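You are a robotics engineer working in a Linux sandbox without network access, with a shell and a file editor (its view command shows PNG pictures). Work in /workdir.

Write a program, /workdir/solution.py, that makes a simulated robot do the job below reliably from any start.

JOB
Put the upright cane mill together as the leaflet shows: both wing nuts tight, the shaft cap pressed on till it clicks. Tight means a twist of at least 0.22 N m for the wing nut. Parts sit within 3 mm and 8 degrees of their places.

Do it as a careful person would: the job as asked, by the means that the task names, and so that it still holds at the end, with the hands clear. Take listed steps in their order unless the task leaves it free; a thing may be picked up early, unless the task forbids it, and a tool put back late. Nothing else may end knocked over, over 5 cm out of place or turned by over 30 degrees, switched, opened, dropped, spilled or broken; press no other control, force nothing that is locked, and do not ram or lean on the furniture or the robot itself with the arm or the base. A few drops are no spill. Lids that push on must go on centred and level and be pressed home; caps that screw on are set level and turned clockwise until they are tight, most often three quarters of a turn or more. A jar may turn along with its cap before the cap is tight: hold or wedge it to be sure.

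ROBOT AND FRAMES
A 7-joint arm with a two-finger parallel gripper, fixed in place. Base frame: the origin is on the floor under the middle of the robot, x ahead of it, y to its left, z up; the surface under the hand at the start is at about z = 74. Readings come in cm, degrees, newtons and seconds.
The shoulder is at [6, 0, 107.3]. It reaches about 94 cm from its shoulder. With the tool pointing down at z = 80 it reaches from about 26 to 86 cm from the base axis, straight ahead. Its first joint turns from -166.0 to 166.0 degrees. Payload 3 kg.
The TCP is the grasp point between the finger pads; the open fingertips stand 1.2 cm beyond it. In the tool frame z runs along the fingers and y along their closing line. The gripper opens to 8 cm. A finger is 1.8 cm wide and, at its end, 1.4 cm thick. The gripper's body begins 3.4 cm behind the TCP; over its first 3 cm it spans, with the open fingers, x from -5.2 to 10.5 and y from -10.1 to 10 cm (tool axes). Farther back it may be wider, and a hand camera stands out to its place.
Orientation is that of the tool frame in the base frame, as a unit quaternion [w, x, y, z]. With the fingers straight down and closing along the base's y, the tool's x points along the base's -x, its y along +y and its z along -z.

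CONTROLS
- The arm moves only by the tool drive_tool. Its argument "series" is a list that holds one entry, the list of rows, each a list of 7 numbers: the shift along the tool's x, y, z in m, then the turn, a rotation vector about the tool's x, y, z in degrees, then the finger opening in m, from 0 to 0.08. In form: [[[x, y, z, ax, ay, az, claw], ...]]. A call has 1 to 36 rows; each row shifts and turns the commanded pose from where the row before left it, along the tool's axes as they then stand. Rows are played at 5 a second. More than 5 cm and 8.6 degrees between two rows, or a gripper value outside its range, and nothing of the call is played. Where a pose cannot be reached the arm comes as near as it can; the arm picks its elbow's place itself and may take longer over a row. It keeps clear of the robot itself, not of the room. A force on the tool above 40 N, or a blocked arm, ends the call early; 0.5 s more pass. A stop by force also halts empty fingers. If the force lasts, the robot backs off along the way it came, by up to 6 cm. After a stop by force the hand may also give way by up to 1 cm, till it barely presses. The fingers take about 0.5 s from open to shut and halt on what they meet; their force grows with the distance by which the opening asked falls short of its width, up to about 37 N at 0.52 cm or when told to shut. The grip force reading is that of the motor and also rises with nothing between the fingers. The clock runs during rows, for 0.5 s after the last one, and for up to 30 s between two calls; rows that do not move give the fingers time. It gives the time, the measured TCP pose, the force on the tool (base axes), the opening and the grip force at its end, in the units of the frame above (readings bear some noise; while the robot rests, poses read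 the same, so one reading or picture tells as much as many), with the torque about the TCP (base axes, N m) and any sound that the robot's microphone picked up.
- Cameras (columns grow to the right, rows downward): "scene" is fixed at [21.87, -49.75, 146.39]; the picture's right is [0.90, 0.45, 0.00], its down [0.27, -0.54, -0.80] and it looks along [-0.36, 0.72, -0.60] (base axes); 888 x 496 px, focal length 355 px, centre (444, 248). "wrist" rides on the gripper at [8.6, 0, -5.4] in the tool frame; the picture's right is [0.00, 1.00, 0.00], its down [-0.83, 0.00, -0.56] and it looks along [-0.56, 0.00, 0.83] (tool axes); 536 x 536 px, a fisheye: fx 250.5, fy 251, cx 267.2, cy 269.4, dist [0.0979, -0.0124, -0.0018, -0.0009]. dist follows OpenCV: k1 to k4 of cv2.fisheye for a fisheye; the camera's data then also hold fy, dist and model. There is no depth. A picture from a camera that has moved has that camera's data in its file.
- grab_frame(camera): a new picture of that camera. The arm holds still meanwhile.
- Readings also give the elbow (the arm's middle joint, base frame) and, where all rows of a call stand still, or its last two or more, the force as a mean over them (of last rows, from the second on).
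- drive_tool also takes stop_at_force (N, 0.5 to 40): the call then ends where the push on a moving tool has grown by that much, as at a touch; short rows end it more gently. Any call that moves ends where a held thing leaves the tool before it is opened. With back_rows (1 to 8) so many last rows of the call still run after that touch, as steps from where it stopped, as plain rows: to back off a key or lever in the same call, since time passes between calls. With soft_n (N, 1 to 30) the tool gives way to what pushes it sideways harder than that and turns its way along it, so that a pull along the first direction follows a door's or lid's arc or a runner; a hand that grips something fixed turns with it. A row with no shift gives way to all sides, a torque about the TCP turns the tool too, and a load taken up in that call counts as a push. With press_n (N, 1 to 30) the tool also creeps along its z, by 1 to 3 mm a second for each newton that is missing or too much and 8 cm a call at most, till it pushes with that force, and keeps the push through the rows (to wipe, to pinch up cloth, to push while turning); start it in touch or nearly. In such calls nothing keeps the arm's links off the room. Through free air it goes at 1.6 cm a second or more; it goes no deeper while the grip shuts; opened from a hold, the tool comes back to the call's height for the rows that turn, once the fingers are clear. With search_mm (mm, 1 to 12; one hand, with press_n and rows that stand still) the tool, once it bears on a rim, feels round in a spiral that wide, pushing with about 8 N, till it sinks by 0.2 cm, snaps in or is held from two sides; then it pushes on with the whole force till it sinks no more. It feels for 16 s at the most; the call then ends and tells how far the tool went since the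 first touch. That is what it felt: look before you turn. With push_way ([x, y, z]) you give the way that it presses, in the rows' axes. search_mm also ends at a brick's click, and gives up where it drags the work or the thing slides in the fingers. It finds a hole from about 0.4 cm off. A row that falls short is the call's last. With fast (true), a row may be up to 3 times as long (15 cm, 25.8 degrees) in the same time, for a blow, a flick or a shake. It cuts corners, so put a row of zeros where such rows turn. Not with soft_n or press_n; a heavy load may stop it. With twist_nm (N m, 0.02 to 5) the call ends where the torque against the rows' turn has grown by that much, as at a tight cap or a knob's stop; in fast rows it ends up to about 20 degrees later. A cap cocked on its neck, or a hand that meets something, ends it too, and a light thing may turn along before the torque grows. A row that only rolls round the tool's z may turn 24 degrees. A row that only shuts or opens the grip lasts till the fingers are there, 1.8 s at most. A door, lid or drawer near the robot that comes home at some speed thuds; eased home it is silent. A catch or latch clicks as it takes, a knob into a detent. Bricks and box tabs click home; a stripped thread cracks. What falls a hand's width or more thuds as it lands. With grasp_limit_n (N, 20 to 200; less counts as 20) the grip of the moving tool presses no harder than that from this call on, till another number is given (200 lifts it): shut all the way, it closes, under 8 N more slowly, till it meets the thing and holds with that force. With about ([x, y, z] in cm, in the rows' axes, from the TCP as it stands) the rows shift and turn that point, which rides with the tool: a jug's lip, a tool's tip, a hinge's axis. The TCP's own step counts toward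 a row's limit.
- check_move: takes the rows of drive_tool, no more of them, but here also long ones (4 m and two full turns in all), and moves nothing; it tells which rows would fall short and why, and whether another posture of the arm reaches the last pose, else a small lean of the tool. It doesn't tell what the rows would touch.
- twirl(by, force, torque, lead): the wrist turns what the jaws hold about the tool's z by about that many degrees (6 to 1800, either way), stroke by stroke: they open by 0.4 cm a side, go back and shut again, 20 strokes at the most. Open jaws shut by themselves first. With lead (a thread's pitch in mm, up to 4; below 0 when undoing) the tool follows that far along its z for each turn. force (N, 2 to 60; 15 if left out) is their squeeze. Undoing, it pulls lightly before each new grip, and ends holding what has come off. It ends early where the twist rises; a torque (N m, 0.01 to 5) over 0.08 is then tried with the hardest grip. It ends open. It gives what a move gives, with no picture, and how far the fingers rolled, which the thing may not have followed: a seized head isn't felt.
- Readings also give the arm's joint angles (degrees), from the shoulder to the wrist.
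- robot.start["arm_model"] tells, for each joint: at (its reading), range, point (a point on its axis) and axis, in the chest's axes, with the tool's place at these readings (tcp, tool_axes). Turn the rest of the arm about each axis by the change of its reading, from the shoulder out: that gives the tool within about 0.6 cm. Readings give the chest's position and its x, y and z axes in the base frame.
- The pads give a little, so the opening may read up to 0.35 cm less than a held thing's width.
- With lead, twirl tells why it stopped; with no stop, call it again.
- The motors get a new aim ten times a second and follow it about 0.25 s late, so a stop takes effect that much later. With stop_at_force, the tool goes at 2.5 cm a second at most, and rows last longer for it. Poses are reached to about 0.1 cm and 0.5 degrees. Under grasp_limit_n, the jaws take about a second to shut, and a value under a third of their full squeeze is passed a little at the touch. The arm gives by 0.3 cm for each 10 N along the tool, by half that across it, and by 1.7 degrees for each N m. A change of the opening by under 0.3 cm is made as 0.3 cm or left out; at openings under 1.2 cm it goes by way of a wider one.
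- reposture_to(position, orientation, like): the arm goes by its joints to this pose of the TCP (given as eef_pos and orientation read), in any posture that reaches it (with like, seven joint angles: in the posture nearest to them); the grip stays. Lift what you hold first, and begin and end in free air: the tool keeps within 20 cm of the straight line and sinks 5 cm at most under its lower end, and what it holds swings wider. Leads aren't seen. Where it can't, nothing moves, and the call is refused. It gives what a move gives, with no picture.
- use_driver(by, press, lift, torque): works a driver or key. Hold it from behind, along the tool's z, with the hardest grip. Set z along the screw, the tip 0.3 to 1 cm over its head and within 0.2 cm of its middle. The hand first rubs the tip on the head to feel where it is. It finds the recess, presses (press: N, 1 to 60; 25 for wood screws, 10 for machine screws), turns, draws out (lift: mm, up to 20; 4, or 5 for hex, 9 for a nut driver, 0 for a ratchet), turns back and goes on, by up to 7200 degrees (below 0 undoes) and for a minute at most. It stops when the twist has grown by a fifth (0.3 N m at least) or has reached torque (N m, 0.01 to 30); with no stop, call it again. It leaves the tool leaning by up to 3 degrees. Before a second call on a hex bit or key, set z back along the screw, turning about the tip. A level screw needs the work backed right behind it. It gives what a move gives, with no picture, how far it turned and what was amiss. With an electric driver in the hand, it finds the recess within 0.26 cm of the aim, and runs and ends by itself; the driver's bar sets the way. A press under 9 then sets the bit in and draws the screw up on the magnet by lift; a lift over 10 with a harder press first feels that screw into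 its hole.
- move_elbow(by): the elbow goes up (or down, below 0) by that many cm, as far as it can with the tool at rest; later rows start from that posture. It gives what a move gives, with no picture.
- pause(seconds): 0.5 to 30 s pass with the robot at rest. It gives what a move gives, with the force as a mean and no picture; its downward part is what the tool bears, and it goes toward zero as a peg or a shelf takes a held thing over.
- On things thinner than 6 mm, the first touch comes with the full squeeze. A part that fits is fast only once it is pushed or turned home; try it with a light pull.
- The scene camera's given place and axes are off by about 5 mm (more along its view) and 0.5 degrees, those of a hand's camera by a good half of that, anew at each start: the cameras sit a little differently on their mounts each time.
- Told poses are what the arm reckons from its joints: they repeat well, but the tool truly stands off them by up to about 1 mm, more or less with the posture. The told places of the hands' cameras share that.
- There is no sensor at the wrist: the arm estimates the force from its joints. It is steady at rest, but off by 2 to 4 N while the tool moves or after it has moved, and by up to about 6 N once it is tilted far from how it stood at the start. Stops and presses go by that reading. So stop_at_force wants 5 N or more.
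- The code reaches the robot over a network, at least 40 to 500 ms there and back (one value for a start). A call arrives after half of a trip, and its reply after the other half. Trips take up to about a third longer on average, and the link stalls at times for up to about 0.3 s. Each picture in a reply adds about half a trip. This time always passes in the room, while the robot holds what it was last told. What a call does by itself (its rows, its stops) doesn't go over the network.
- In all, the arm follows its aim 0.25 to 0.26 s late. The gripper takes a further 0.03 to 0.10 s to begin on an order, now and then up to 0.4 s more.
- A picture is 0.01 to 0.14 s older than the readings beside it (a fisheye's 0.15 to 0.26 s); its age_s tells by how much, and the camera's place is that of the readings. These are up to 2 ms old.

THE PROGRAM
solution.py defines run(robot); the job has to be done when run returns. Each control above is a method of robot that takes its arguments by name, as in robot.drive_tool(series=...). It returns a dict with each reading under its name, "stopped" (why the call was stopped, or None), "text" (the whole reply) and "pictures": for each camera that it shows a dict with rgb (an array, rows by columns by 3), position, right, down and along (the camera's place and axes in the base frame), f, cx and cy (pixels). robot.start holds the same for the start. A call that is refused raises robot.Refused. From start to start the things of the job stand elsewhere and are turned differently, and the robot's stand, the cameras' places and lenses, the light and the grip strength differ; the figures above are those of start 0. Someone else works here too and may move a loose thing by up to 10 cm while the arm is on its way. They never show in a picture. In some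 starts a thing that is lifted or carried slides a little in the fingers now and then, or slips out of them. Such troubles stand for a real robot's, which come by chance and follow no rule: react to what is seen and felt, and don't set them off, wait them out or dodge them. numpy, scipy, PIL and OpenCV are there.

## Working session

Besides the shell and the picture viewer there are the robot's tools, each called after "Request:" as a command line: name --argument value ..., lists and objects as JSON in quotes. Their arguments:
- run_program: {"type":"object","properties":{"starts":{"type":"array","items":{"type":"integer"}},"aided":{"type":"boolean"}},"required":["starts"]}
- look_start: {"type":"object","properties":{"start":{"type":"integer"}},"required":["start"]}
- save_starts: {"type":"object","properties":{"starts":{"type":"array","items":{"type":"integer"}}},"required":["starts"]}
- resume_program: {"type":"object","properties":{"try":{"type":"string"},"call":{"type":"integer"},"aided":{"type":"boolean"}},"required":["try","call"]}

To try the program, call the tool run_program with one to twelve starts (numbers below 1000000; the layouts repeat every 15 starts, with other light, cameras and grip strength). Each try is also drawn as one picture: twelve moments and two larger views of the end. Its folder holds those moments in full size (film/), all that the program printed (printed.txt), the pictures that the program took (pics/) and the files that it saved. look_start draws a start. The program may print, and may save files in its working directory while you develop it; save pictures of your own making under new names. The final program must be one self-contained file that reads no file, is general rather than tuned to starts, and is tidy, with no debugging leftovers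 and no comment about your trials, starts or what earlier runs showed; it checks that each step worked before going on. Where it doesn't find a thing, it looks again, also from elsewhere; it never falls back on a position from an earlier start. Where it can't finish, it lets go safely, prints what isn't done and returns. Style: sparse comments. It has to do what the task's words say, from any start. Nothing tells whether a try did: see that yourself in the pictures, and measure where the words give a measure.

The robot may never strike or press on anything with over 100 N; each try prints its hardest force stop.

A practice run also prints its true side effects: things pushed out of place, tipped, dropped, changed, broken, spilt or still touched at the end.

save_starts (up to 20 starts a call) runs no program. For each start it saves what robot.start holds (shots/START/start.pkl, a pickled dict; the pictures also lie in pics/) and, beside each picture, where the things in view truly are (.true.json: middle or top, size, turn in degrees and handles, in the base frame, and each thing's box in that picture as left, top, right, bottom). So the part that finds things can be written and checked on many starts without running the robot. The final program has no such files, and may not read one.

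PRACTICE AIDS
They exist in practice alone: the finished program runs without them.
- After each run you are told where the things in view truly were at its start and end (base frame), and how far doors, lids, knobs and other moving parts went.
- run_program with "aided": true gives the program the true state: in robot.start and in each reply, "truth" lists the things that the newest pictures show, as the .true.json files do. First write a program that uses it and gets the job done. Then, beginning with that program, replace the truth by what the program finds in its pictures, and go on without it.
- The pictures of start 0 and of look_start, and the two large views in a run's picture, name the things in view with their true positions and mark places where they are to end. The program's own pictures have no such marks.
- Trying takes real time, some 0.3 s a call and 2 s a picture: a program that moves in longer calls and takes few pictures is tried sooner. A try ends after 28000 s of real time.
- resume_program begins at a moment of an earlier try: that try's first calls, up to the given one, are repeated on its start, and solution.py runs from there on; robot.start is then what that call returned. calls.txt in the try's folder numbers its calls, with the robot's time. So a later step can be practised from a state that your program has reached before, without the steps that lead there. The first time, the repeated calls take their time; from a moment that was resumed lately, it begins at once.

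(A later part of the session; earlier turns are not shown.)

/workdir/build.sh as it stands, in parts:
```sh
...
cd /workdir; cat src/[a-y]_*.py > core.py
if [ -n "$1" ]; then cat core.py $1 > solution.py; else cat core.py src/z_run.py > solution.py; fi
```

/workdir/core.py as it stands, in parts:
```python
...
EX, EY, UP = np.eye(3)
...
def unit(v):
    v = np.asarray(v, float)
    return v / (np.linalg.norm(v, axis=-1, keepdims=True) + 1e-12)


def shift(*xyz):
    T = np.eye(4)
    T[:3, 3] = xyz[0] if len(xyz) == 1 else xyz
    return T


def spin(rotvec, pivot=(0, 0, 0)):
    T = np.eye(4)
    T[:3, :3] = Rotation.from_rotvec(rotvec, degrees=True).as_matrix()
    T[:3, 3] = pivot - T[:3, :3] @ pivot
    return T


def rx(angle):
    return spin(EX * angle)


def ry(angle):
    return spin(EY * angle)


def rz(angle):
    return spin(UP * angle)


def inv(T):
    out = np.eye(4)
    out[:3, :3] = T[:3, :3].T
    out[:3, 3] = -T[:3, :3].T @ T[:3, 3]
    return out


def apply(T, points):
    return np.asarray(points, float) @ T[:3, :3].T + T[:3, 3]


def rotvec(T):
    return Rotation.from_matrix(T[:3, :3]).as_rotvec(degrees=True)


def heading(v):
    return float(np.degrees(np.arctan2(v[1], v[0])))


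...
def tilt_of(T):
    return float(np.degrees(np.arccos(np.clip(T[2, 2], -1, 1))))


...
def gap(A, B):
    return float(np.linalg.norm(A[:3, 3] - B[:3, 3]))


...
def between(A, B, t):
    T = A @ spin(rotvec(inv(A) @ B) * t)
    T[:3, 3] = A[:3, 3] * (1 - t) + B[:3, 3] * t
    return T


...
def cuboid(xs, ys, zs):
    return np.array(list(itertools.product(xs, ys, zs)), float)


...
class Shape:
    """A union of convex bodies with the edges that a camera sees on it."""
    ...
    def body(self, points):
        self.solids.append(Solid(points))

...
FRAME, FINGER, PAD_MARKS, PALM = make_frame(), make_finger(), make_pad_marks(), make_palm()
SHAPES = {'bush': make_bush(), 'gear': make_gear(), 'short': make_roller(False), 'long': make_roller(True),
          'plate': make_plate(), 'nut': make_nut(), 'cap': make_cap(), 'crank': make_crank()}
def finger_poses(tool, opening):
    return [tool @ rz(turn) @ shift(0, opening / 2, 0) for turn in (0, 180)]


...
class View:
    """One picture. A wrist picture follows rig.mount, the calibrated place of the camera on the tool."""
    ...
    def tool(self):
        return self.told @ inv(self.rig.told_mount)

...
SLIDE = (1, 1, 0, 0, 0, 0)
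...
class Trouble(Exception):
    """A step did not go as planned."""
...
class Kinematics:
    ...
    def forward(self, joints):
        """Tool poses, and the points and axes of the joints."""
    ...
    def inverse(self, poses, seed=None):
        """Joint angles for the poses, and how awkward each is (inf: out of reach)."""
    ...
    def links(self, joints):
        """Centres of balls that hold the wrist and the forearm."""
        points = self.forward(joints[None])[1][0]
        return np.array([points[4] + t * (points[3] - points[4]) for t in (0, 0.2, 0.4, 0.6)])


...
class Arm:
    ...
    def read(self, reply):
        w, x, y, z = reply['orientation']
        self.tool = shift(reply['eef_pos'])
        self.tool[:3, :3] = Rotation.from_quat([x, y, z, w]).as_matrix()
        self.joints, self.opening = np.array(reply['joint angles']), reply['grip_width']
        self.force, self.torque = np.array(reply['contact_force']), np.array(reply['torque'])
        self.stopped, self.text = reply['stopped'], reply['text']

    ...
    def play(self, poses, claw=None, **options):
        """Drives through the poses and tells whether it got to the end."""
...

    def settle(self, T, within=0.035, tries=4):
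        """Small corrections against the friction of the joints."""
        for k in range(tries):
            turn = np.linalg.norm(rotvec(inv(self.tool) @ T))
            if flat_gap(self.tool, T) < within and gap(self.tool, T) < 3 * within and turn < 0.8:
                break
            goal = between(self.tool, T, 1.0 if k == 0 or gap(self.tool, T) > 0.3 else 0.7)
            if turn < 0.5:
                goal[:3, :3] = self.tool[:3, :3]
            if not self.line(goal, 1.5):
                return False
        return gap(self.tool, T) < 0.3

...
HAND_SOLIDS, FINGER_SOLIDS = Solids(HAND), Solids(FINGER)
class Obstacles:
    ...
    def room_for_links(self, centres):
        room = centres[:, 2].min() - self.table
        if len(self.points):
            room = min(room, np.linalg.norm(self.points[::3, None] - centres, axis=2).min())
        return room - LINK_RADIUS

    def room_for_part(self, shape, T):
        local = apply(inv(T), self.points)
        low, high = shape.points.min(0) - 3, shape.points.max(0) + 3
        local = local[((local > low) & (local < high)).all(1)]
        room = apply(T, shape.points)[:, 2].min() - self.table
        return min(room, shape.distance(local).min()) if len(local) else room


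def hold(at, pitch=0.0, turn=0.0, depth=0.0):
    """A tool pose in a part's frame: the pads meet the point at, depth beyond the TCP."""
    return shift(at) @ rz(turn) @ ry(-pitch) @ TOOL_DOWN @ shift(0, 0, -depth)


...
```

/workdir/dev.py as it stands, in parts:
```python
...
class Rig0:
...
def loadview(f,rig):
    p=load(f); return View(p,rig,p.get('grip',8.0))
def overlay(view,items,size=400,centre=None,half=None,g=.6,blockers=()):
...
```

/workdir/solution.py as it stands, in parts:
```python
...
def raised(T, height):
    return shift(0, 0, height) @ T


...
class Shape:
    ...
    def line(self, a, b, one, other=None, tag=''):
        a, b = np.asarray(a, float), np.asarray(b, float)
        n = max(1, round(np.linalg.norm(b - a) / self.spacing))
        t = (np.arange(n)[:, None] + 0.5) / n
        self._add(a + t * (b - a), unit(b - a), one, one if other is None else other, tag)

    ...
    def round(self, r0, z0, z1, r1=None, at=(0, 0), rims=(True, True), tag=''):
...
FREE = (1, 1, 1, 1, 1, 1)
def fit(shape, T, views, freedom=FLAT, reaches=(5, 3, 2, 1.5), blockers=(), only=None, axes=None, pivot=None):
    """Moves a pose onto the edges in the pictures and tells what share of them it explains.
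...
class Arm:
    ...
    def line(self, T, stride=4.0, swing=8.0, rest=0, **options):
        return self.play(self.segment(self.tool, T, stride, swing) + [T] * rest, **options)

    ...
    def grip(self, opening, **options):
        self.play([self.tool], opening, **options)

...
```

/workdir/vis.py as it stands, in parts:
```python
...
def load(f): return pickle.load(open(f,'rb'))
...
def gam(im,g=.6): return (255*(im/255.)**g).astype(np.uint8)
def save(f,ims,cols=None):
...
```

View /workdir/start0/pics/000_scene.png

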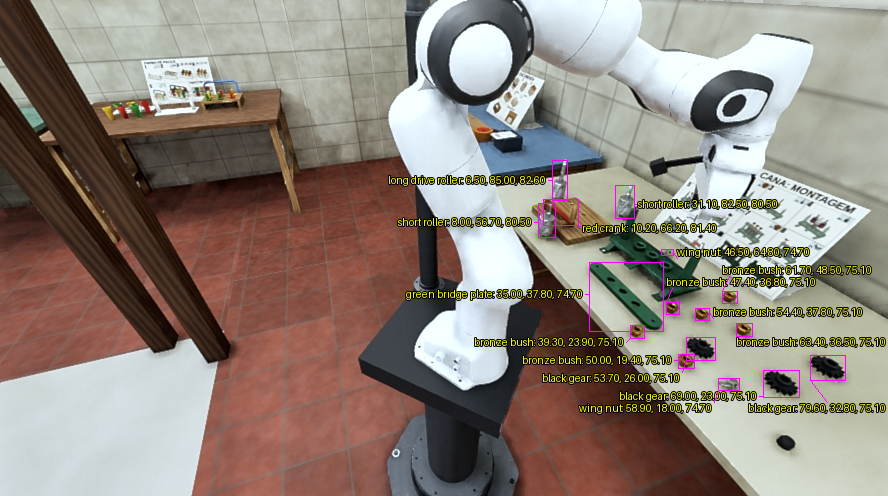

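View /workdir/start0/pics/000_wrist.png

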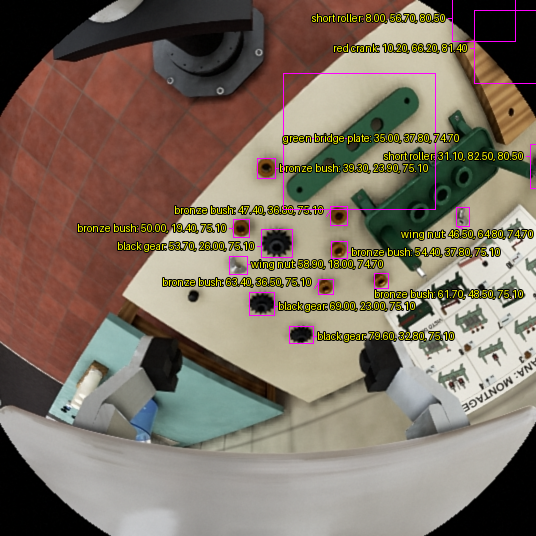

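```bash
cd /workdir && cat vis.py lib0.py | head -120; cat runs/007_start0/calls.txt | head -20; python3 - <<'E'
import pickle
s=pickle.load(open('shots/0/start.pkl','rb'))
print(s.keys()); print(s['arm_model']); print(s['text'][:1500])
E
cat shots/0/pics/*wrist.true.json | head -c 1500
```

```text
import numpy as np, cv2, pickle
def load(f): return pickle.load(open(f,'rb'))
def proj(pic,P):
    P=np.asarray(P,float); M=np.array([pic['right'],pic['down'],pic['along']])
    c=(P-pic['position'])@M.T
    if pic.get('model')!='fisheye':
        return np.stack([pic['cx']+pic['f']*c[...,0]/c[...,2],pic['cy']+pic['f']*c[...,1]/c[...,2]],-1)
    r=np.hypot(c[...,0],c[...,1])+1e-12; th=np.arctan2(r,c[...,2]); k=pic['dist']; t2=th*th
    d=th*(1+t2*(k[0]+t2*(k[1]+t2*(k[2]+t2*k[3]))))
    return np.stack([pic['cx']+pic['f']*d*c[...,0]/r,pic['cy']+pic['fy']*d*c[...,1]/r],-1)
def ray(pic,uv):
    uv=np.asarray(uv,float); M=np.array([pic['right'],pic['down'],pic['along']])
    x=(uv[...,0]-pic['cx'])/pic['f']; y=(uv[...,1]-pic['cy'])/pic.get('fy',pic['f'])
    if pic.get('model')!='fisheye':
        c=np.stack([x,y,np.ones_like(x)],-1); c/=np.linalg.norm(c,axis=-1,keepdims=True); return c@M
    d=np.hypot(x,y)+1e-12; th=d.copy(); k=pic['dist']
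    for _ in range(12):
        t2=th*th; th=d/(1+t2*(k[0]+t2*(k[1]+t2*(k[2]+t2*k[3]))))
    return np.stack([np.sin(th)*x/d,np.sin(th)*y/d,np.cos(th)],-1)@M
def plane(pic,c,u,v,w,h,s):
    a=(np.arange(int(w*s))+.5)/s-w/2; b=(np.arange(int(h*s))+.5)/s-h/2
    P=np.array(c)+a[None,:,None]*np.array(u)+b[:,None,None]*np.array(v)
    m=proj(pic,P).astype(np.float32)
    return cv2.remap(np.ascontiguousarray(pic['rgb']),m[...,0],m[...,1],cv2.INTER_CUBIC)
def facing(pic,c,w,h,s):
    d=np.array(c)-pic['position']; d/=np.linalg.norm(d)
    u=np.cross(d,[0,0,1.]); u/=np.linalg.norm(u); v=np.cross(d,u)
    return plane(pic,c,u,v,w,h,s)
def upright(pic,c,w,h,s):
    d=np.array(c)-pic['position']; u=np.cross(d,[0,0,1.]); u/=np.linalg.norm(u)
    return plane(pic,c,u,[0,0,-1.],w,h,s)
def top(pic,c,w,h,s,yaw=0):
    a=np.radians(yaw); return plane(pic,c,[np.cos(a),np.sin(a),0],[np.sin(a),-np.cos(a),0],w,h,s)
def grid(im,s,step=1,x0=None,y0=None):
    im=im.copy(); H,W=im.shape[:2]; o=im.copy()
    x0=W/2 if x0 is None else x0; y0=H/2 if y0 is None else y0
    for k in range(-100,100):
        x=int(round(x0+k*step*s-.5)); y=int(round(y0+k*step*s-.5)); col=(255,0,0) if k==0 else (0,200,255)
        if 0<=x<W: o[:,x]=col
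        if 0<=y<H: o[y,:]=col
    return cv2.addWeighted(im,.65,o,.35,0)
def gam(im,g=.6): return (255*(im/255.)**g).astype(np.uint8)
def save(f,ims,cols=None):
    if not isinstance(ims,list): ims=[ims]
    cols=cols or len(ims); H=max(i.shape[0] for i in ims); W=max(i.shape[1] for i in ims)
    rows=-(-len(ims)//cols); M=np.zeros((rows*H,cols*W,3),np.uint8)
    for k,i in enumerate(ims):
        if i.ndim==2: i=np.dstack([i]*3)
        M[k//cols*H:k//cols*H+i.shape[0],k%cols*W:k%cols*W+i.shape[1]]=i
    cv2.imwrite(f,M[...,::-1])
import numpy as np, cv2, pickle, time
from scipy.spatial.transform import Rotation as Rot

def q2R(q): return Rot.from_quat([q[1],q[2],q[3],q[0]]).as_matrix()
def R2q(R):
    x,y,z,w=Rot.from_matrix(R).as_quat(); return [w,x,y,z]
def Rz(a): return Rot.from_euler('z',a,degrees=True).as_matrix()
def Ry(a): return Rot.from_euler('y',a,degrees=True).as_matrix()
def Rx(a): return Rot.from_euler('x',a,degrees=True).as_matrix()
DOWN=np.diag([-1.,1,-1])
def down(yaw,pitch=0): return Rz(yaw)@Ry(-pitch)@DOWN
CAM=np.array([8.6,0,-5.4])
class Arm:
    def __init__(s,robot):
        s.r=robot; s.take(robot.start); s.claw=0.08; s.log=[]
    def take(s,d):
        s.d=d; s.p=np.array(d['eef_pos'],float); s.R=q2R(d['orientation']); return d
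    def rows(s,p0,R0,p,R,step=4.5,turn=8.0,n=None):
        rv=Rot.from_matrix(R0.T@R).as_rotvec(degrees=True)
        n=n or max(1,int(np.ceil(max(np.linalg.norm(p-p0)/step,np.linalg.norm(rv)/turn))))
        out=[];Rc=R0
        for i in range(n):
            out.append([*(Rc.T@(p-p0)/n/100),*(rv/n),s.claw]); Rc=Rc@Rot.from_rotvec(rv/n,degrees=True).as_matrix()
        return [[float(v) for v in r] for r in out]
    def go(s,p,R=None,step=4.5,turn=8.0,**k):
        R=s.R if R is None else R
        rows=s.rows(s.p,s.R,np.array(p,float),R,step,turn)
        for i in range(0,len(rows),36):
            d=s.take(s.r.drive_tool(series=[rows[i:i+36]],**k))
            if d['stopped']: print('stopped',d['stopped']); break
        return d
    def snap(s,tag,cam='wrist'):
        d=s.r.grab_frame(camera=cam)
        pic=dict(d['pictures'][cam]); pic['tcp']=s.p.copy(); pic['R']=s.R.copy(); pic['truth']=d.get('truth'); pic['grip']=s.d['grip_width']
        pickle.dump(pic,open(f'{tag}.pkl','wb'))
        return d
    def look(s,target,yaw,dist,elev):
        # camera looks at target from dist at elevation angle elev (90 = straight down)
        R=down(yaw,56-elev)
        along=R@np.array([-0.56,0,0.83])
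        c=np.array(target)-dist*along
        return s.go(c-R@CAM,R)
1 2.0 s drive_tool
2 3.9 s drive_tool
3 4.7 s drive_tool
4 5.5 s drive_tool
5 6.3 s drive_tool
6 7.1 s drive_tool
7 7.9 s drive_tool
8 8.7 s drive_tool
9 9.5 s drive_tool
10 10.3 s drive_tool
11 11.1 s drive_tool
12 11.9 s drive_tool
13 12.8 s drive_tool
14 13.7 s drive_tool
15 14.5 s drive_tool
16 15.3 s drive_tool
17 16.1 s drive_tool
18 16.9 s drive_tool
19 17.8 s drive_tool
20 20.3 s drive_tool
dict_keys(['stopped', 'text', 't', 'eef_pos', 'orientation', 'contact_force', 'torque', 'grip_width', 'finger_force', 'joint angles', 'elbow', 'chest position', 'chest axes', 'pictures', 'arm_model'])
{'at': [35.18, -24.86, 0.63, 138.0, 0.28, 66.96, 35.63], 'range': [[-164.0, 164.0], [-99.0, 99.0], [-164.0, 164.0], [6.0, 174.0], [-164.0, 164.0], [-33.0, 179.0], [-209.0, 119.0]], 'point': [[6.0, 0.0, 0.0], [6.0, 0.0, 0.0], [-4.86, -7.65, 28.67], [1.21, -3.27, 32.14], [32.52, 19.23, 24.63], [32.52, 19.23, 24.63], [39.65, 24.34, 13.92]], 'axis': [[0.0, 0.0, 1.0], [-0.5762, 0.8173, 0.0], [-0.3436, -0.2422, 0.9074], [-0.5842, 0.8116, -0.0046], [0.7473, 0.5358, -0.393], [-0.5827, 0.8127, -0.0002], [-0.0013, -0.0012, -1.0]], 'slides': [False, False, False, False, False, False, False], 'tcp': [39.64, 24.33, 3.92], 'tool_axes': [[-1.0, -0.0002, 0.0013], [-0.0002, 1.0, -0.0012], [-0.0013, -0.0012, -1.0]]}
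t: 0.0
eef_pos: [39.66, 24.32, 111.22]
orientation: [-0.001, 0.0, 1.0, -0.001]
contact_force: [0.0, 0.0, 0.0]
torque: [0.0, 0.0, 0.0]
grip_width: 7.99
finger_force: 0.1
joint angles: [35.2, -24.9, 0.6, 138.0, 0.3, 67.0, 35.6]
elbow: [1.19, -3.3, 139.41]
chest position: [-0.01, 0.01, 107.29]
chest axes: [[1.0, -0.0002, 0.0], [0.0002, 1.0, 0.0], [0.0, 0.0, 1.0]]
{"time_s": 0.0, "things": [{"name": "bronze bush", "centre": [50.0, 19.4, 75.1], "size": [3.0, 3.0, 2.2], "yaw": 155.0, "tilt": 0, "foot_top_z": [74.0, 76.2], "box": [233, 219, 249, 237]}, {"name": "bronze bush", "centre": [54.4, 37.8, 75.1], "size": [3.0, 3.0, 2.2], "yaw": -163.0, "tilt": 0, "foot_top_z": [74.0, 76.2], "box": [331, 241, 347, 258]}, {"name": "bronze bush", "centre": [47.4, 36.8, 75.1], "size": [3.0, 3.0, 2.2], "yaw": 148.0, "tilt": 0, "foot_top_z": [74.0, 76.2], "box": [330, 206, 347, 225]}, {"name": "bronze bush", "centre": [63.4, 36.5, 75.1], "size": [3.0, 3.0, 2.2], "yaw": -157.0, "tilt": 0, "foot_top_z": [74.0, 76.2], "box": [318, 279, 333, 294]}, {"name": "bronze bush", "centre": [39.3, 23.9, 75.1], "size": [3.0, 3.0, 2.2], "yaw": 60.0, "tilt": 0, "foot_top_z": [74.0, 76.2], "box": [257, 158, 275, 178]}, {"name": "bronze bush", "centre": [61.7, 48.5, 75.1], "size": [3.0, 3.0, 2.2], "yaw": -165.0, "tilt": 0, "foot_top_z": [74.0, 76.2], "box": [374, 273, 388, 288]}, {"name": "short roller", "centre": [8.0, 56.7, 80.5], "size": [4.9, 4.9, 13.1], "yaw": -68.0, "tilt": 0, "foot_top_z": [74.0, 87.1], "box": [452, -8, 515, 41]}, {"name": "black gear", "centre": [79.6, 32.8, 75.1], "size": [5.7, 5.6, 2.2], "yaw": 66.0, "tilt": 0, "foot_top_z": [74.0, 76.2], "box": [289, 326, 313, 343]}, {"name": "long drive roller", "centre": [6.5, 85.0, 82.6], "size": [4.9, 4.9, 17.2], "yaw": -46.0, "tilt": 0, "foot_top_z":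 [74.0, 91.2]}, {"name": "black gear", "centre": [53.7,
```

```bash
cd /workdir && ls runs/006_start0 | head -20; ls runs/006_start0/pics | head; cat runs/006_start0/pics/$(ls runs/006_start0/pics | grep json | sed -n 3p)
```

```text
calls.txt
film
film.png
k0.pkl
k1.pkl
k2.pkl
k3.pkl
k4.pkl
m0.pkl
m1.pkl
m10.pkl
m11.pkl
m12.pkl
m13.pkl
m14.pkl
m15.pkl
m16.pkl
m17.pkl
m18.pkl
m2.pkl
000_scene.json
000_scene.png
000_wrist.json
000_wrist.png
003_wrist.json
003_wrist.png
008_wrist.json
008_wrist.png
011_wrist.json
011_wrist.png
{"position": [37.46, 50.6, 105.45], "right": [-0.705, 0.7092, 0.0016], "down": [0.5863, 0.5816, 0.5639], "along": [0.3991, 0.3985, -0.8258], "f": 250.5, "cx": 267.2, "cy": 269.4, "fy": 251.0, "dist": [0.0979, -0.0124, -0.0018, -0.0009], "model": "fisheye", "age_s": 0.243}
```

```bash
cd /workdir && cat >> src/f_plan.py <<'E'


def ladder(kin, T, joints, top):
    """Poses and joints straight up from T, drawn in toward the shoulder where the reach runs out."""
    inward = unit((kin.shoulder - T[:3, 3]) * [1, 1, 0])
    rises, pulls = np.arange(3.0, max(top - T[2, 3], 4), 3.0), (0, 0.7, 1.5, 3, 5, 8, 12)
    poses = [shift(UP * rise + inward * pull) @ T for rise in rises for pull in pulls]
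    angles, strain = kin.inverse(poses, joints)
    rungs, least = [(T, joints)], 0
    for k in range(len(rises)):
        fine = [i for i in range(least, len(pulls)) if np.isfinite(strain[k * len(pulls) + i])]
        if not fine:
            break
        least = fine[0]
        rungs.append((poses[k * len(pulls) + least], angles[k * len(pulls) + least]))
    return rungs


def route(kin, obstacles, start, goal, opening, load=None, margin=2.5):
    """Tool poses that lead up, across and down again; start and goal are (pose, joints)."""
    up, down = (ladder(kin, *end, obstacles.table + 56) for end in (start, goal))
    best = (-np.inf, None)
    for height in np.arange(max(start[0][2, 3], goal[0][2, 3]), obstacles.table + 58, 3.0):
        a, b = ([rung for rung in rungs if rung[0][2, 3] < height + 1.5] for rungs in (up, down))
        count = int(max(gap(a[-1][0], b[-1][0]) / 2.5, np.abs(a[-1][1] - b[-1][1]).max() / 6)) + 2
        joints = np.linspace(a[-1][1], b[-1][1], count)
        across = kin.forward(joints)[0]
        room = np.inf
        for T, q in zip(across, joints):
            near = obstacles.near(T)
            room = min(room, *near.room(T, opening), near.room_for_links(kin.links(q)) + 1.5)
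            if load:
                room = min(room, near.room_for_part(load[0], T @ load[1]))
            if room <= best[0]:
                break
        if room > best[0]:
            best = (room, [rung[0] for rung in a] + list(across[1:-1]) + [rung[0] for rung in b[::-1]])
        if room >= margin:
            break
    if best[0] < 0.5:
        raise Trouble('no free way for the hand')
    return best[1]
E
python3 - <<'E'
import re
s=open('/workdir/src/e_arm.py').read()
s=s.replace('''    def settle(self''','''    def follow(self, path, stride=3.6, swing=7.0, rest=1, **options):
        """Drives along the poses at an even pace, gently at both ends."""
        steps = [max(gap(A, B) / stride, np.linalg.norm(rotvec(inv(A) @ B)) / swing, 1e-3)
                 for A, B in zip(path, path[1:])]
        marks = np.concatenate([[0], np.cumsum(steps)])
        count = int(marks[-1]) + 3
        pace = np.minimum(1, (np.minimum(np.arange(count), np.arange(count)[::-1]) + 1) / 3)
        poses = []
        for at in np.cumsum(pace) / pace.sum() * marks[-1]:
            k = min(np.searchsorted(marks, at, 'right') - 1, len(steps) - 1)
            poses.append(between(path[k], path[k + 1], (at - marks[k]) / steps[k]))
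        return self.play(poses + [path[-1]] * rest, **options)

    def settle(self''')
open('/workdir/src/e_arm.py','w').write(s)
E
cat > t_base.py <<'E'


# ---- dev harness
import pickle, base64, zlib, time
np.set_printoptions(precision=2, suppress=True, linewidth=200)
START0 = pickle.loads(zlib.decompress(base64.b64decode('@START0@')))
def P(x,y,z,yaw=0): return shift(x,y,z)@rz(yaw)
F0=P(40.97,53.66,74,-45.05)
def leaf0():
    s=Shape(0.5,1.0); s.body(np.vstack([cuboid((-21.5,21.5),(0,0.6),(0,)),cuboid((-21.5,21.5),(13.5,14),(29,)),cuboid((-21.5,21.5),(14,),(0,))])); return s
def rack0():
    s=Shape(0.5,1.0); s.body(cuboid((-12,12),(-8.5,8.5),(0,2.6))); return s
def nut0(x,y,yaw): return shift(x,y,74.7)@rz(yaw)@rx(117)@shift(0,0,-1.2)
PARTS0={**{f'bush{i}':P(x,y,74) for i,(x,y) in enumerate([(50,19.4),(54.4,37.8),(47.4,36.8),(63.4,36.5),(39.3,23.9),(61.7,48.5)])},
 'gear0':P(53.7,26,74,-114),'gear1':P(69,23,74,20),'gear2':P(79.6,32.8,74,66),'short0':P(8,56.7,74,-68),'short1':P(31.1,82.5,74,-112),'long0':P(6.5,85,74,-46),
 'plate0':P(35,37.8,74,-46),'crank0':P(5.055,71.378,76.6,-45.3),'nut0':nut0(58.9,18,-138),'nut1':nut0(46.5,64.8,-139),'cap0':P(66.9,7.7,74)}
FIXED0=[(FRAME,F0),(leaf0(),P(57.15,66.75,74,-41)),(rack0(),P(9,68,74,-45))]
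class DevArm(Arm):
    n=0
    def look(s,tag=None):
        picture = s.robot.grab_frame(camera='wrist')['pictures']['wrist']
        d=dict(picture); d['grip']=s.opening; s.n+=1
        pickle.dump(d,open(f'{tag or "v%03d"%s.n}.pkl','wb'))
        return View(picture, s, s.opening)
    def say(s,tag=''):
        print(tag,'p',s.tool[:3,3],'tilt %.1f'%(180-tilt_of(s.tool)),'F',s.force,'M',s.torque,'w',s.opening,'|',s.stopped or '')
class Dev:
    def __init__(s,robot):
        s.robot=robot; s.arm=a=DevArm(robot,START0); a.read(robot.start); a.claw=a.opening
        a.told_mount=shift(8.62,0,-5.415)@ry(-34.2)@rz(90)
        a.mount=shift(0.04,-0.19,-0.06)@spin(np.array([0.04,-0.2,-0.13]),a.told_mount[:3,3])@a.told_mount
        s.kin=a.kin; s.parts=dict(PARTS0); s.load=None
    def shape(s,name): return SHAPES[name[:-1]]
    def things(s,*skip): return FIXED0+[(s.shape(n),T) for n,T in s.parts.items() if n not in skip]
    def obst(s,*skip): return Obstacles(s.things(*skip),74.0)
    def travel(s,T,q=None,claw=None,skip=()):
        a=s.arm
        if q is None: q=s.kin.inverse([T])[0][0]
        else: q=s.kin.inverse([T],q)[0][0]
        path=route(s.kin,s.obst(*skip),(a.tool,a.joints),(T,q),max(a.opening,claw or 0),s.load)
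        ok=a.follow(path,claw=claw)
        if not ok or gap(a.tool,T)>0.5: a.say('TRAVEL'); print(a.text[:600], q)
        return ok
E
cat > mk.sh <<'E'
#!/bin/bash
# mk.sh test.py : core + harness + test -> solution.py
cd /workdir; cat src/[a-y]_*.py > core.py
python3 - "$@" <<'P'
import sys,pickle,zlib,base64,numpy as np
s=pickle.load(open('shots/0/start.pkl','rb')); s['pictures']={'wrist':{k:v for k,v in s['pictures']['wrist'].items() if k!='rgb'}}
b=base64.b64encode(zlib.compress(pickle.dumps(s))).decode()
open('solution.py','w').write(open('core.py').read()+open('t_base.py').read().replace('@START0@',b)+''.join('\n'+open(f).read() for f in sys.argv[1:]))
P
E
chmod +x mk.sh
cat > t1.py <<'E'
def run(robot):
    d=Dev(robot); a=d.arm
    N=d.parts['nut0']; S=SHAPES['nut']
    def grasp(N,pitch=38):
        back=unit(N[:3,2]*[1,1,0]); at=apply(N,[0,0,1.78])
        G=hold([*at[:2],0],-pitch,heading(back))
        low=min(apply(T,FINGER_SOLIDS.corners)[:,2].min() for T in finger_poses(G,5))
        corner=apply(G,[-0.92,0,1.22]); 
        G=shift(at[0]-corner[0],at[1]-corner[1],74.1-low)@G
        return G
    G=grasp(N); print(G)
    print(d.obst('nut0').room(G,6), d.kin.inverse([G]))
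E
./mk.sh t1.py; python3 - <<'E'
import sys; sys.path.insert(0,'/workdir')
from solution import *
class R: start=pickle.load(open('/workdir/shots/0/start.pkl','rb'))
run(R)
print(hold([0,0,0],-38,0)); print(PARTS0['nut0'])
E
```

```text
[[ 0.53 -0.74  0.41 58.54]
 [-0.59 -0.67 -0.46 18.4 ]
 [ 0.62  0.   -0.79 75.63]
 [ 0.    0.    0.    1.  ]]
(0.3386087417602539, np.float64(0.19999999999998294)) (array([[ 37.29,  36.45, -12.97, 121.48, -69.14,  31.17, -41.27]]), array([0.02]))
[[-0.79  0.   -0.62  0.  ]
 [ 0.    1.    0.    0.  ]
 [ 0.62  0.   -0.79  0.  ]
 [ 0.    0.    0.    1.  ]]
[[-0.74 -0.3  -0.6  59.62]
 [-0.67  0.34  0.66 17.21]
 [ 0.    0.89 -0.45 75.24]
 [ 0.    0.    0.    1.  ]]
```

```bash
cd /workdir && cat > t1.py <<'E'
def nutgrasp(N,pitch=38):
    back=unit(N[:3,2]*[1,1,0]); at=apply(N,[0,0,1.78])
    G=hold([*at[:2],0],-pitch,heading(back))
    low=min(apply(T,FINGER_SOLIDS.corners)[:,2].min() for T in finger_poses(G,5))
    corner=apply(G,[-0.92,0,1.22])
    return shift(at[0]-corner[0],at[1]-corner[1],74.1-low)@G
def run(robot):
    d=Dev(robot); a=d.arm
    N=d.parts['nut0']; S=SHAPES['nut']
    G=nutgrasp(N)
    d.travel(raised(G,5),claw=6); a.line(a.tool,rest=1)
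    v=a.look('h0'); N,sh=fit(S,N,[v],reaches=(10,6,4,2,1.5)); print('fit',N[:3,3],sh)
    G=nutgrasp(N); a.line(raised(G,1.5),2,rest=1); a.settle(raised(G,1.5))
    v=a.look('h1'); N,sh=fit(S,N,[v]); print('fit',N[:3,3],sh)
    G=nutgrasp(N); a.line(G,1,stop_at_force=6); a.say('down'); print(G[:3,3])
    a.look('h2')
    a.grip(0); a.say('grip'); a.look('h3')
    H=inv(a.tool)@N
    a.line(raised(a.tool,5),rest=1); v=a.look('h4'); a.say('up')
    N2,sh=fit(S,a.tool@H,[v],FREE); print('in hand',(inv(H)@inv(a.tool)@N2)[:3,3],rotvec(inv(H)@inv(a.tool)@N2),sh)
    pickle.dump(H,open('H.pkl','wb')); print(repr(H))
E
./mk.sh t1.py; python3 - <<'E'
import sys; sys.path.insert(0,'/workdir')
from solution import *
class R: start=pickle.load(open('/workdir/shots/0/start.pkl','rb'))
d=Dev(R); N=d.parts['nut0']; G=nutgrasp(N); H=inv(G)@N
ob=d.obst('nut0')
for sx in (1,-1):
  for sp in range(0,360,20):
    T=F0@shift(11.5*sx,0,18)@rz(sp)@inv(H)
    q,st=d.kin.inverse([T])
    if np.isfinite(st[0]): print(sx,sp,'dir %.0f'%heading(T[:3,2]),q[0].round(),st,np.round(ob.room(T,4.4),1),round(ob.room_for_links(d.kin.links(q[0])),1))
E
```

```text
1 220 dir 85 [  20.   22.   15.  128.  118.   57. -156.] [0.03] [4.5 1.8] 16.2
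1 240 dir 105 [  22.   28.    8.  119.   94.   70. -146.] [0.01] [4.5 1.8] 16.1
1 260 dir 125 [  22.   36.    6.  104.   75.   84. -140.] [0.01] [4.5 1.8] 16.0
1 280 dir 145 [  24.   48.    4.   84.   61.  101. -136.] [0.] [4.5 1.8] 16.0
1 300 dir 165 [  27.   64.    3.   54.   52.  121. -132.] [0.] [4.5 1.8] 15.2
-1 240 dir 105 [  38.   28.   20.  118.  116.   52. -154.] [0.06] [1.4 1.8] 12.2
-1 260 dir 125 [  43.   33.    9.  109.   93.   68. -142.] [0.01] [1.7 1.8] 7.7
-1 280 dir 145 [  44.   43.    6.   93.   75.   84. -135.] [0.01] [1.7 1.8] 4.3
-1 300 dir 165 [  45.   56.    5.   69.   62.  103. -130.] [0.] [1.3 1.8] 4.2
```

Request:
run_program --starts '[0]'

```text
start 0: the program ran to its end; ended at 19 s after 15 calls; force stops 0; side effects: yd wing2 is still touched; picture: runs/008_start0/film.png
truly, at the start (base frame, cm): bronze bush middle [50.0, 19.4, 75.1], turned 155.0 degrees; bronze bush middle [54.4, 37.8, 75.1], turned -163.0 degrees; bronze bush middle [47.4, 36.8, 75.1], turned 148.0 degrees; bronze bush middle [63.4, 36.5, 75.1], turned -157.0 degrees; bronze bush middle [39.3, 23.9, 75.1], turned 60.0 degrees; bronze bush middle [61.7, 48.5, 75.1], turned -165.0 degrees; short roller middle [8.0, 56.7, 80.5], turned -68.0 degrees; black gear middle [79.6, 32.8, 75.1], turned 66.0 degrees; long drive roller middle [6.5, 85.0, 82.6], turned -46.0 degrees; black gear middle [53.7, 26.0, 75.1], turned -114.0 degrees; short roller middle [31.1, 82.5, 80.5], turned -112.0 degrees; black gear middle [69.0, 23.0, 75.1], turned 20.0 degrees; green bridge plate middle [35.0, 37.8, 74.7], turned -46.0 degrees; red crank middle [10.2, 66.2, 81.4], turned -45.0 degrees; wing nut middle [46.5, 64.8, 74.7], turned -139.0 degrees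; wing nut middle [58.9, 18.0, 74.7], turned -138.0 degrees
truly, at the end (base frame, cm): bronze bush middle [50.0, 19.4, 75.1], turned 155.0 degrees; bronze bush middle [54.4, 37.8, 75.1], turned -163.0 degrees; bronze bush middle [47.4, 36.8, 75.1], turned 148.0 degrees; bronze bush middle [39.3, 23.9, 75.1], turned 60.0 degrees; short roller middle [8.0, 56.7, 80.5], turned -68.0 degrees; black gear middle [79.6, 32.8, 75.1], turned 66.0 degrees; black gear middle [53.7, 26.0, 75.1], turned -114.0 degrees; short roller middle [31.1, 82.5, 80.5], turned -112.0 degrees; black gear middle [69.0, 23.0, 75.1], turned 20.0 degrees; green bridge plate middle [35.0, 37.8, 74.7], turned -46.0 degrees; red crank middle [10.2, 66.2, 81.4], turned -45.0 degrees; wing nut middle [58.9, 17.9, 79.8], turned -137.0 degrees; black shaft cap middle [66.9, 7.7, 75.0], turned 174.0 degrees
fit [59.59 17.12 75.24] 0.4688817209505314
fit [59.6  17.15 75.24] 0.43489816763188843
down p [58.47 18.37 75.65] tilt 37.9 F [-0.5 -1.2 -0.1] M [ 0.1  -0.24  0.13] w 5.98 | 
[58.53 18.36 75.63]
grip p [58.47 18.34 75.64] tilt 37.9 F [-0.1 -0.2 -0.8] M [-0.02 -0.23 -0.01] w 4.25 | 
up p [58.43 18.34 80.67] tilt 38.0 F [ 0.3  0.  -0.8] M [ 0.07 -0.03  0.07] w 4.25 | 
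in hand [-0.02  0.06 -0.08] [-2.14  1.43  0.02] 0.6364570208415746
array([[-0.  ,  0.19, -0.98,  1.05],
       [ 1.  ,  0.01, -0.  , -0.06],
       [ 0.01, -0.98, -0.19,  1.32],
       [ 0.  ,  0.  ,  0.  ,  1.  ]])
```

```bash
cd /workdir && python3 - <<'E'
from dev import *
rig=Rig0(); rig.mount=shift(0.04,-0.19,-0.06)@spin(np.array([0.04,-0.2,-0.13]),rig.told_mount[:3,3])@rig.told_mount
ims=[]
for t in ['h1','h2','h3','h4']:
    v=loadview(f'runs/008_start0/{t}.pkl',rig)
    ims.append(overlay(v,[],450,centre=(267,370),half=95,g=.8) if 0 else cv2.resize(gam(v.rgb,.8)[270:450,177:357],(450,450),interpolation=cv2.INTER_CUBIC))
save('v/a.png',ims,2)
E
```

```text
(no output)
```

View /workdir/v/a.png

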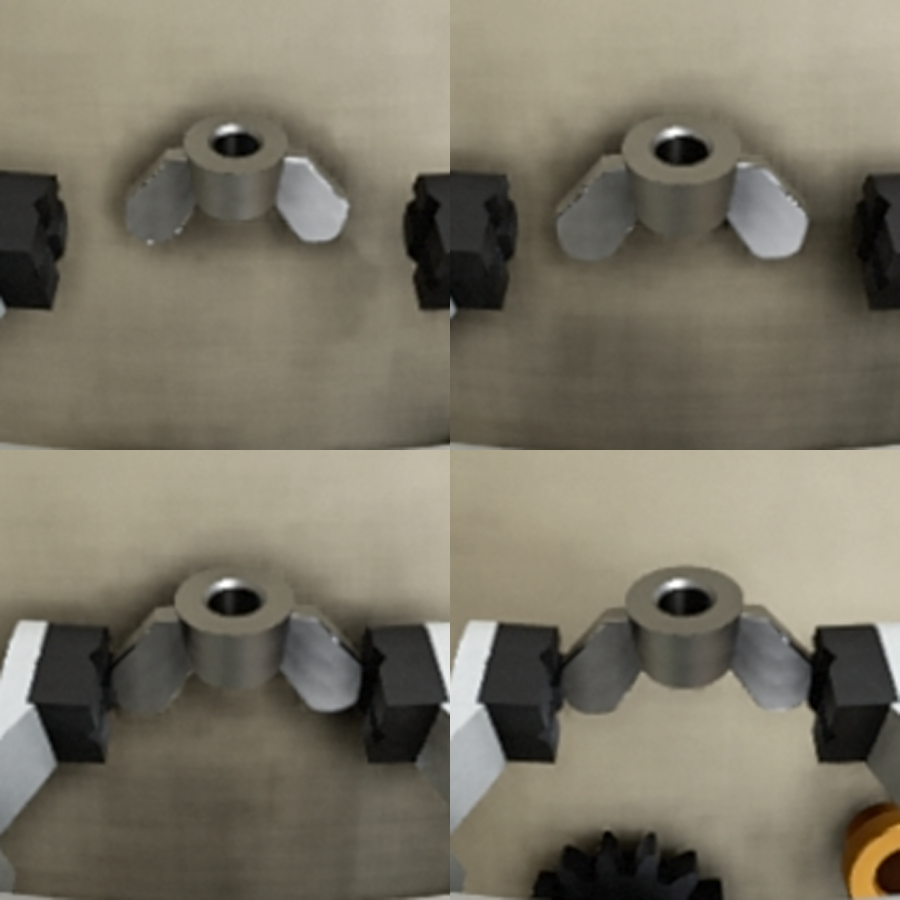

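```bash
cd /workdir && cat > t2.py <<'E'
def run(robot):
    d=Dev(robot); a=d.arm; a.claw=0
    S=SHAPES['nut']
    H=np.array([[-0.  ,  0.19, -0.98,  1.05],[ 1.  ,  0.01, -0.  , -0.06],[ 0.01, -0.98, -0.19,  1.32],[0,0,0,1]]); H[:3,:3]=Rotation.from_matrix(H[:3,:3]).as_matrix()
    d.parts.pop('nut0'); d.load=(S,H)
    goal=F0@shift(11.5,0,17.8)@rz(260)
    T=raised(goal,1.5)@inv(H)
    d.travel(T); a.say('there'); print(a.joints)
    a.settle(T); a.line(a.tool,rest=1)
    v=a.look('p0')
    N,sh=fit(S,a.tool@H,[v],FREE); H2=inv(a.tool)@N; print('in hand',(inv(H)@H2)[:3,3],rotvec(inv(H)@H2),sh)
    F,sh=fit(FRAME,F0,[v],SLIDE,only=('stud11','post11','studtip11'),blockers=[(S,N)]); print('frame',F[:3,3]-F0[:3,3],sh)
    T=raised(goal,0.4)@inv(H); a.line(T,1); a.settle(T); a.line(a.tool,rest=1); a.look('p1'); a.say('above')
    a.line(raised(T,-1.5),0.3,stop_at_force=5); a.say('down'); print('nut z',(a.tool@H)[:3,3]-goal[:3,3]); print(a.text)
    a.look('p2')
    a.grip(6); a.say('open'); a.line(a.tool,rest=2); a.look('p3')
    a.line(a.tool@shift(0,0,-4),rest=1); a.look('p4')
E
./mk.sh t2.py
```

```text
(no output)
```

Request:
resume_program --try "runs/008_start0" --call 15

```text
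start 0: the program ran to its end; ended at 39 s after 17 calls; force stops 0; side effects: none; picture: runs/009_start0/film.png
truly, at the start (base frame, cm): bronze bush middle [50.0, 19.4, 75.1], turned 155.0 degrees; bronze bush middle [54.4, 37.8, 75.1], turned -163.0 degrees; bronze bush middle [47.4, 36.8, 75.1], turned 148.0 degrees; bronze bush middle [63.4, 36.5, 75.1], turned -157.0 degrees; bronze bush middle [39.3, 23.9, 75.1], turned 60.0 degrees; bronze bush middle [61.7, 48.5, 75.1], turned -165.0 degrees; short roller middle [8.0, 56.7, 80.5], turned -68.0 degrees; black gear middle [79.6, 32.8, 75.1], turned 66.0 degrees; long drive roller middle [6.5, 85.0, 82.6], turned -46.0 degrees; black gear middle [53.7, 26.0, 75.1], turned -114.0 degrees; short roller middle [31.1, 82.5, 80.5], turned -112.0 degrees; black gear middle [69.0, 23.0, 75.1], turned 20.0 degrees; green bridge plate middle [35.0, 37.8, 74.7], turned -46.0 degrees; red crank middle [10.2, 66.2, 81.4], turned -45.0 degrees; wing nut middle [46.5, 64.8, 74.7], turned -139.0 degrees; wing nut middle [58.9, 18.0, 74.7], turned -138.0 degrees
truly, at the end (base frame, cm): bronze bush middle [50.0, 19.4, 75.1], turned 155.0 degrees; bronze bush middle [54.4, 37.8, 75.1], turned -163.0 degrees; bronze bush middle [47.4, 36.8, 75.1], turned 148.0 degrees; bronze bush middle [63.4, 36.5, 75.1], turned -157.0 degrees; bronze bush middle [39.3, 23.9, 75.1], turned 60.0 degrees; short roller middle [8.0, 56.7, 80.5], turned -68.0 degrees; black gear middle [79.6, 32.8, 75.1], turned 66.0 degrees; long drive roller middle [6.5, 85.0, 82.6], turned -46.0 degrees; black gear middle [53.7, 26.0, 75.1], turned -114.0 degrees; short roller middle [31.1, 82.5, 80.5], turned -112.0 degrees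; black gear middle [69.0, 23.0, 75.1], turned 20.0 degrees; green bridge plate middle [35.0, 37.8, 74.7], turned -46.0 degrees; red crank middle [10.2, 66.2, 81.4], turned -45.0 degrees; wing nut middle [46.5, 64.8, 74.7], turned -139.0 degrees; wing nut middle [49.2, 45.6, 92.1], turned -145.0 degrees; black shaft cap middle [66.9, 7.7, 75.0], turned 174.0 degrees
there p [49.64 44.6  94.52] tilt 78.8 F [-0.9 -0.7 -1. ] M [-0.11  0.08  0.13] w 4.25 | 
[  17.7   35.3   11.3  104.3   71.8   82.5 -138.1]
in hand [ 0.04 -0.   -0.12] [-2.27  1.3   0.68] 0.5657814195796755
frame [ 0.03 -0.03  0.  ] 0.6338443668593109
above p [49.7  44.62 93.49] tilt 79.3 F [-0.6  0.5 -1.1] M [-0.25  0.11  0.22] w 4.25 | 
down p [49.73 44.7  92.46] tilt 78.7 F [ 2.   5.  -0.4] M [-0.46 -0.1   0.01] w 4.25 | stopped in row 6: the force on the tool changed by as much as was asked; the commanded pose now lies on the row's line, as far along as the tool got
nut z [ 0.05  0.1  -0.63]
t: 34.7
eef_pos: [49.73, 44.7, 92.46]
orientation: [-0.291, 0.686, -0.357, -0.564]
contact_force: [2.0, 5.0, -0.4]
torque: [-0.46, -0.1, 0.01]
grip_width: 4.25
finger_force: 36.7
joint angles: [17.7, 37.6, 11.4, 103.7, 71.9, 81.4, -139.5]
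elbow: [29.99, 9.4, 127.39]
joints allow a turn about the tool's z of: [260.0, -70.0]
chest position: [-0.0, 0.02, 107.29]
chest axes: [[1.0, 0.0, -0.0001], [0.0, 1.0, -0.0001], [0.0001, 0.0001, 1.0]]
stopped in row 6: the force on the tool changed by as much as was asked; the commanded pose now lies on the row's line, as far along as the tool got
open p [49.73 44.7  92.45] tilt 78.7 F [-1.2  0.6  1.4] M [-0.44 -0.08  0.1 ] w 6.05 |
```

```bash
cd /workdir && cat >> dev.py <<'E'
def rig0():
    rig=Rig0(); rig.mount=shift(0.04,-0.19,-0.06)@spin(np.array([0.04,-0.2,-0.13]),rig.told_mount[:3,3])@rig.told_mount; return rig
def crops(run,tags,c=(267,350),half=100,size=400,cols=3,g=.8,out='v/a.png'):
    d=glob.glob(f'runs/{run:03d}_*')[0]; ims=[]
    for t in tags:
        im=load(f'{d}/{t}.pkl')['rgb']; k=size/2/half
        im=cv2.warpAffine(gam(im,g),np.array([[k,0,size/2-k*c[0]],[0,k,size/2-k*c[1]]]),(size,size),flags=cv2.INTER_CUBIC)
        cv2.putText(im,t,(4,16),0,.55,(255,255,0),1); ims.append(im)
    save(out,ims,cols)
E
python3 -c "
from dev import *
crops(9,['p0','p1','p2','p3','p4'],c=(267,320),half=110)"
```

```text
(no output)
```

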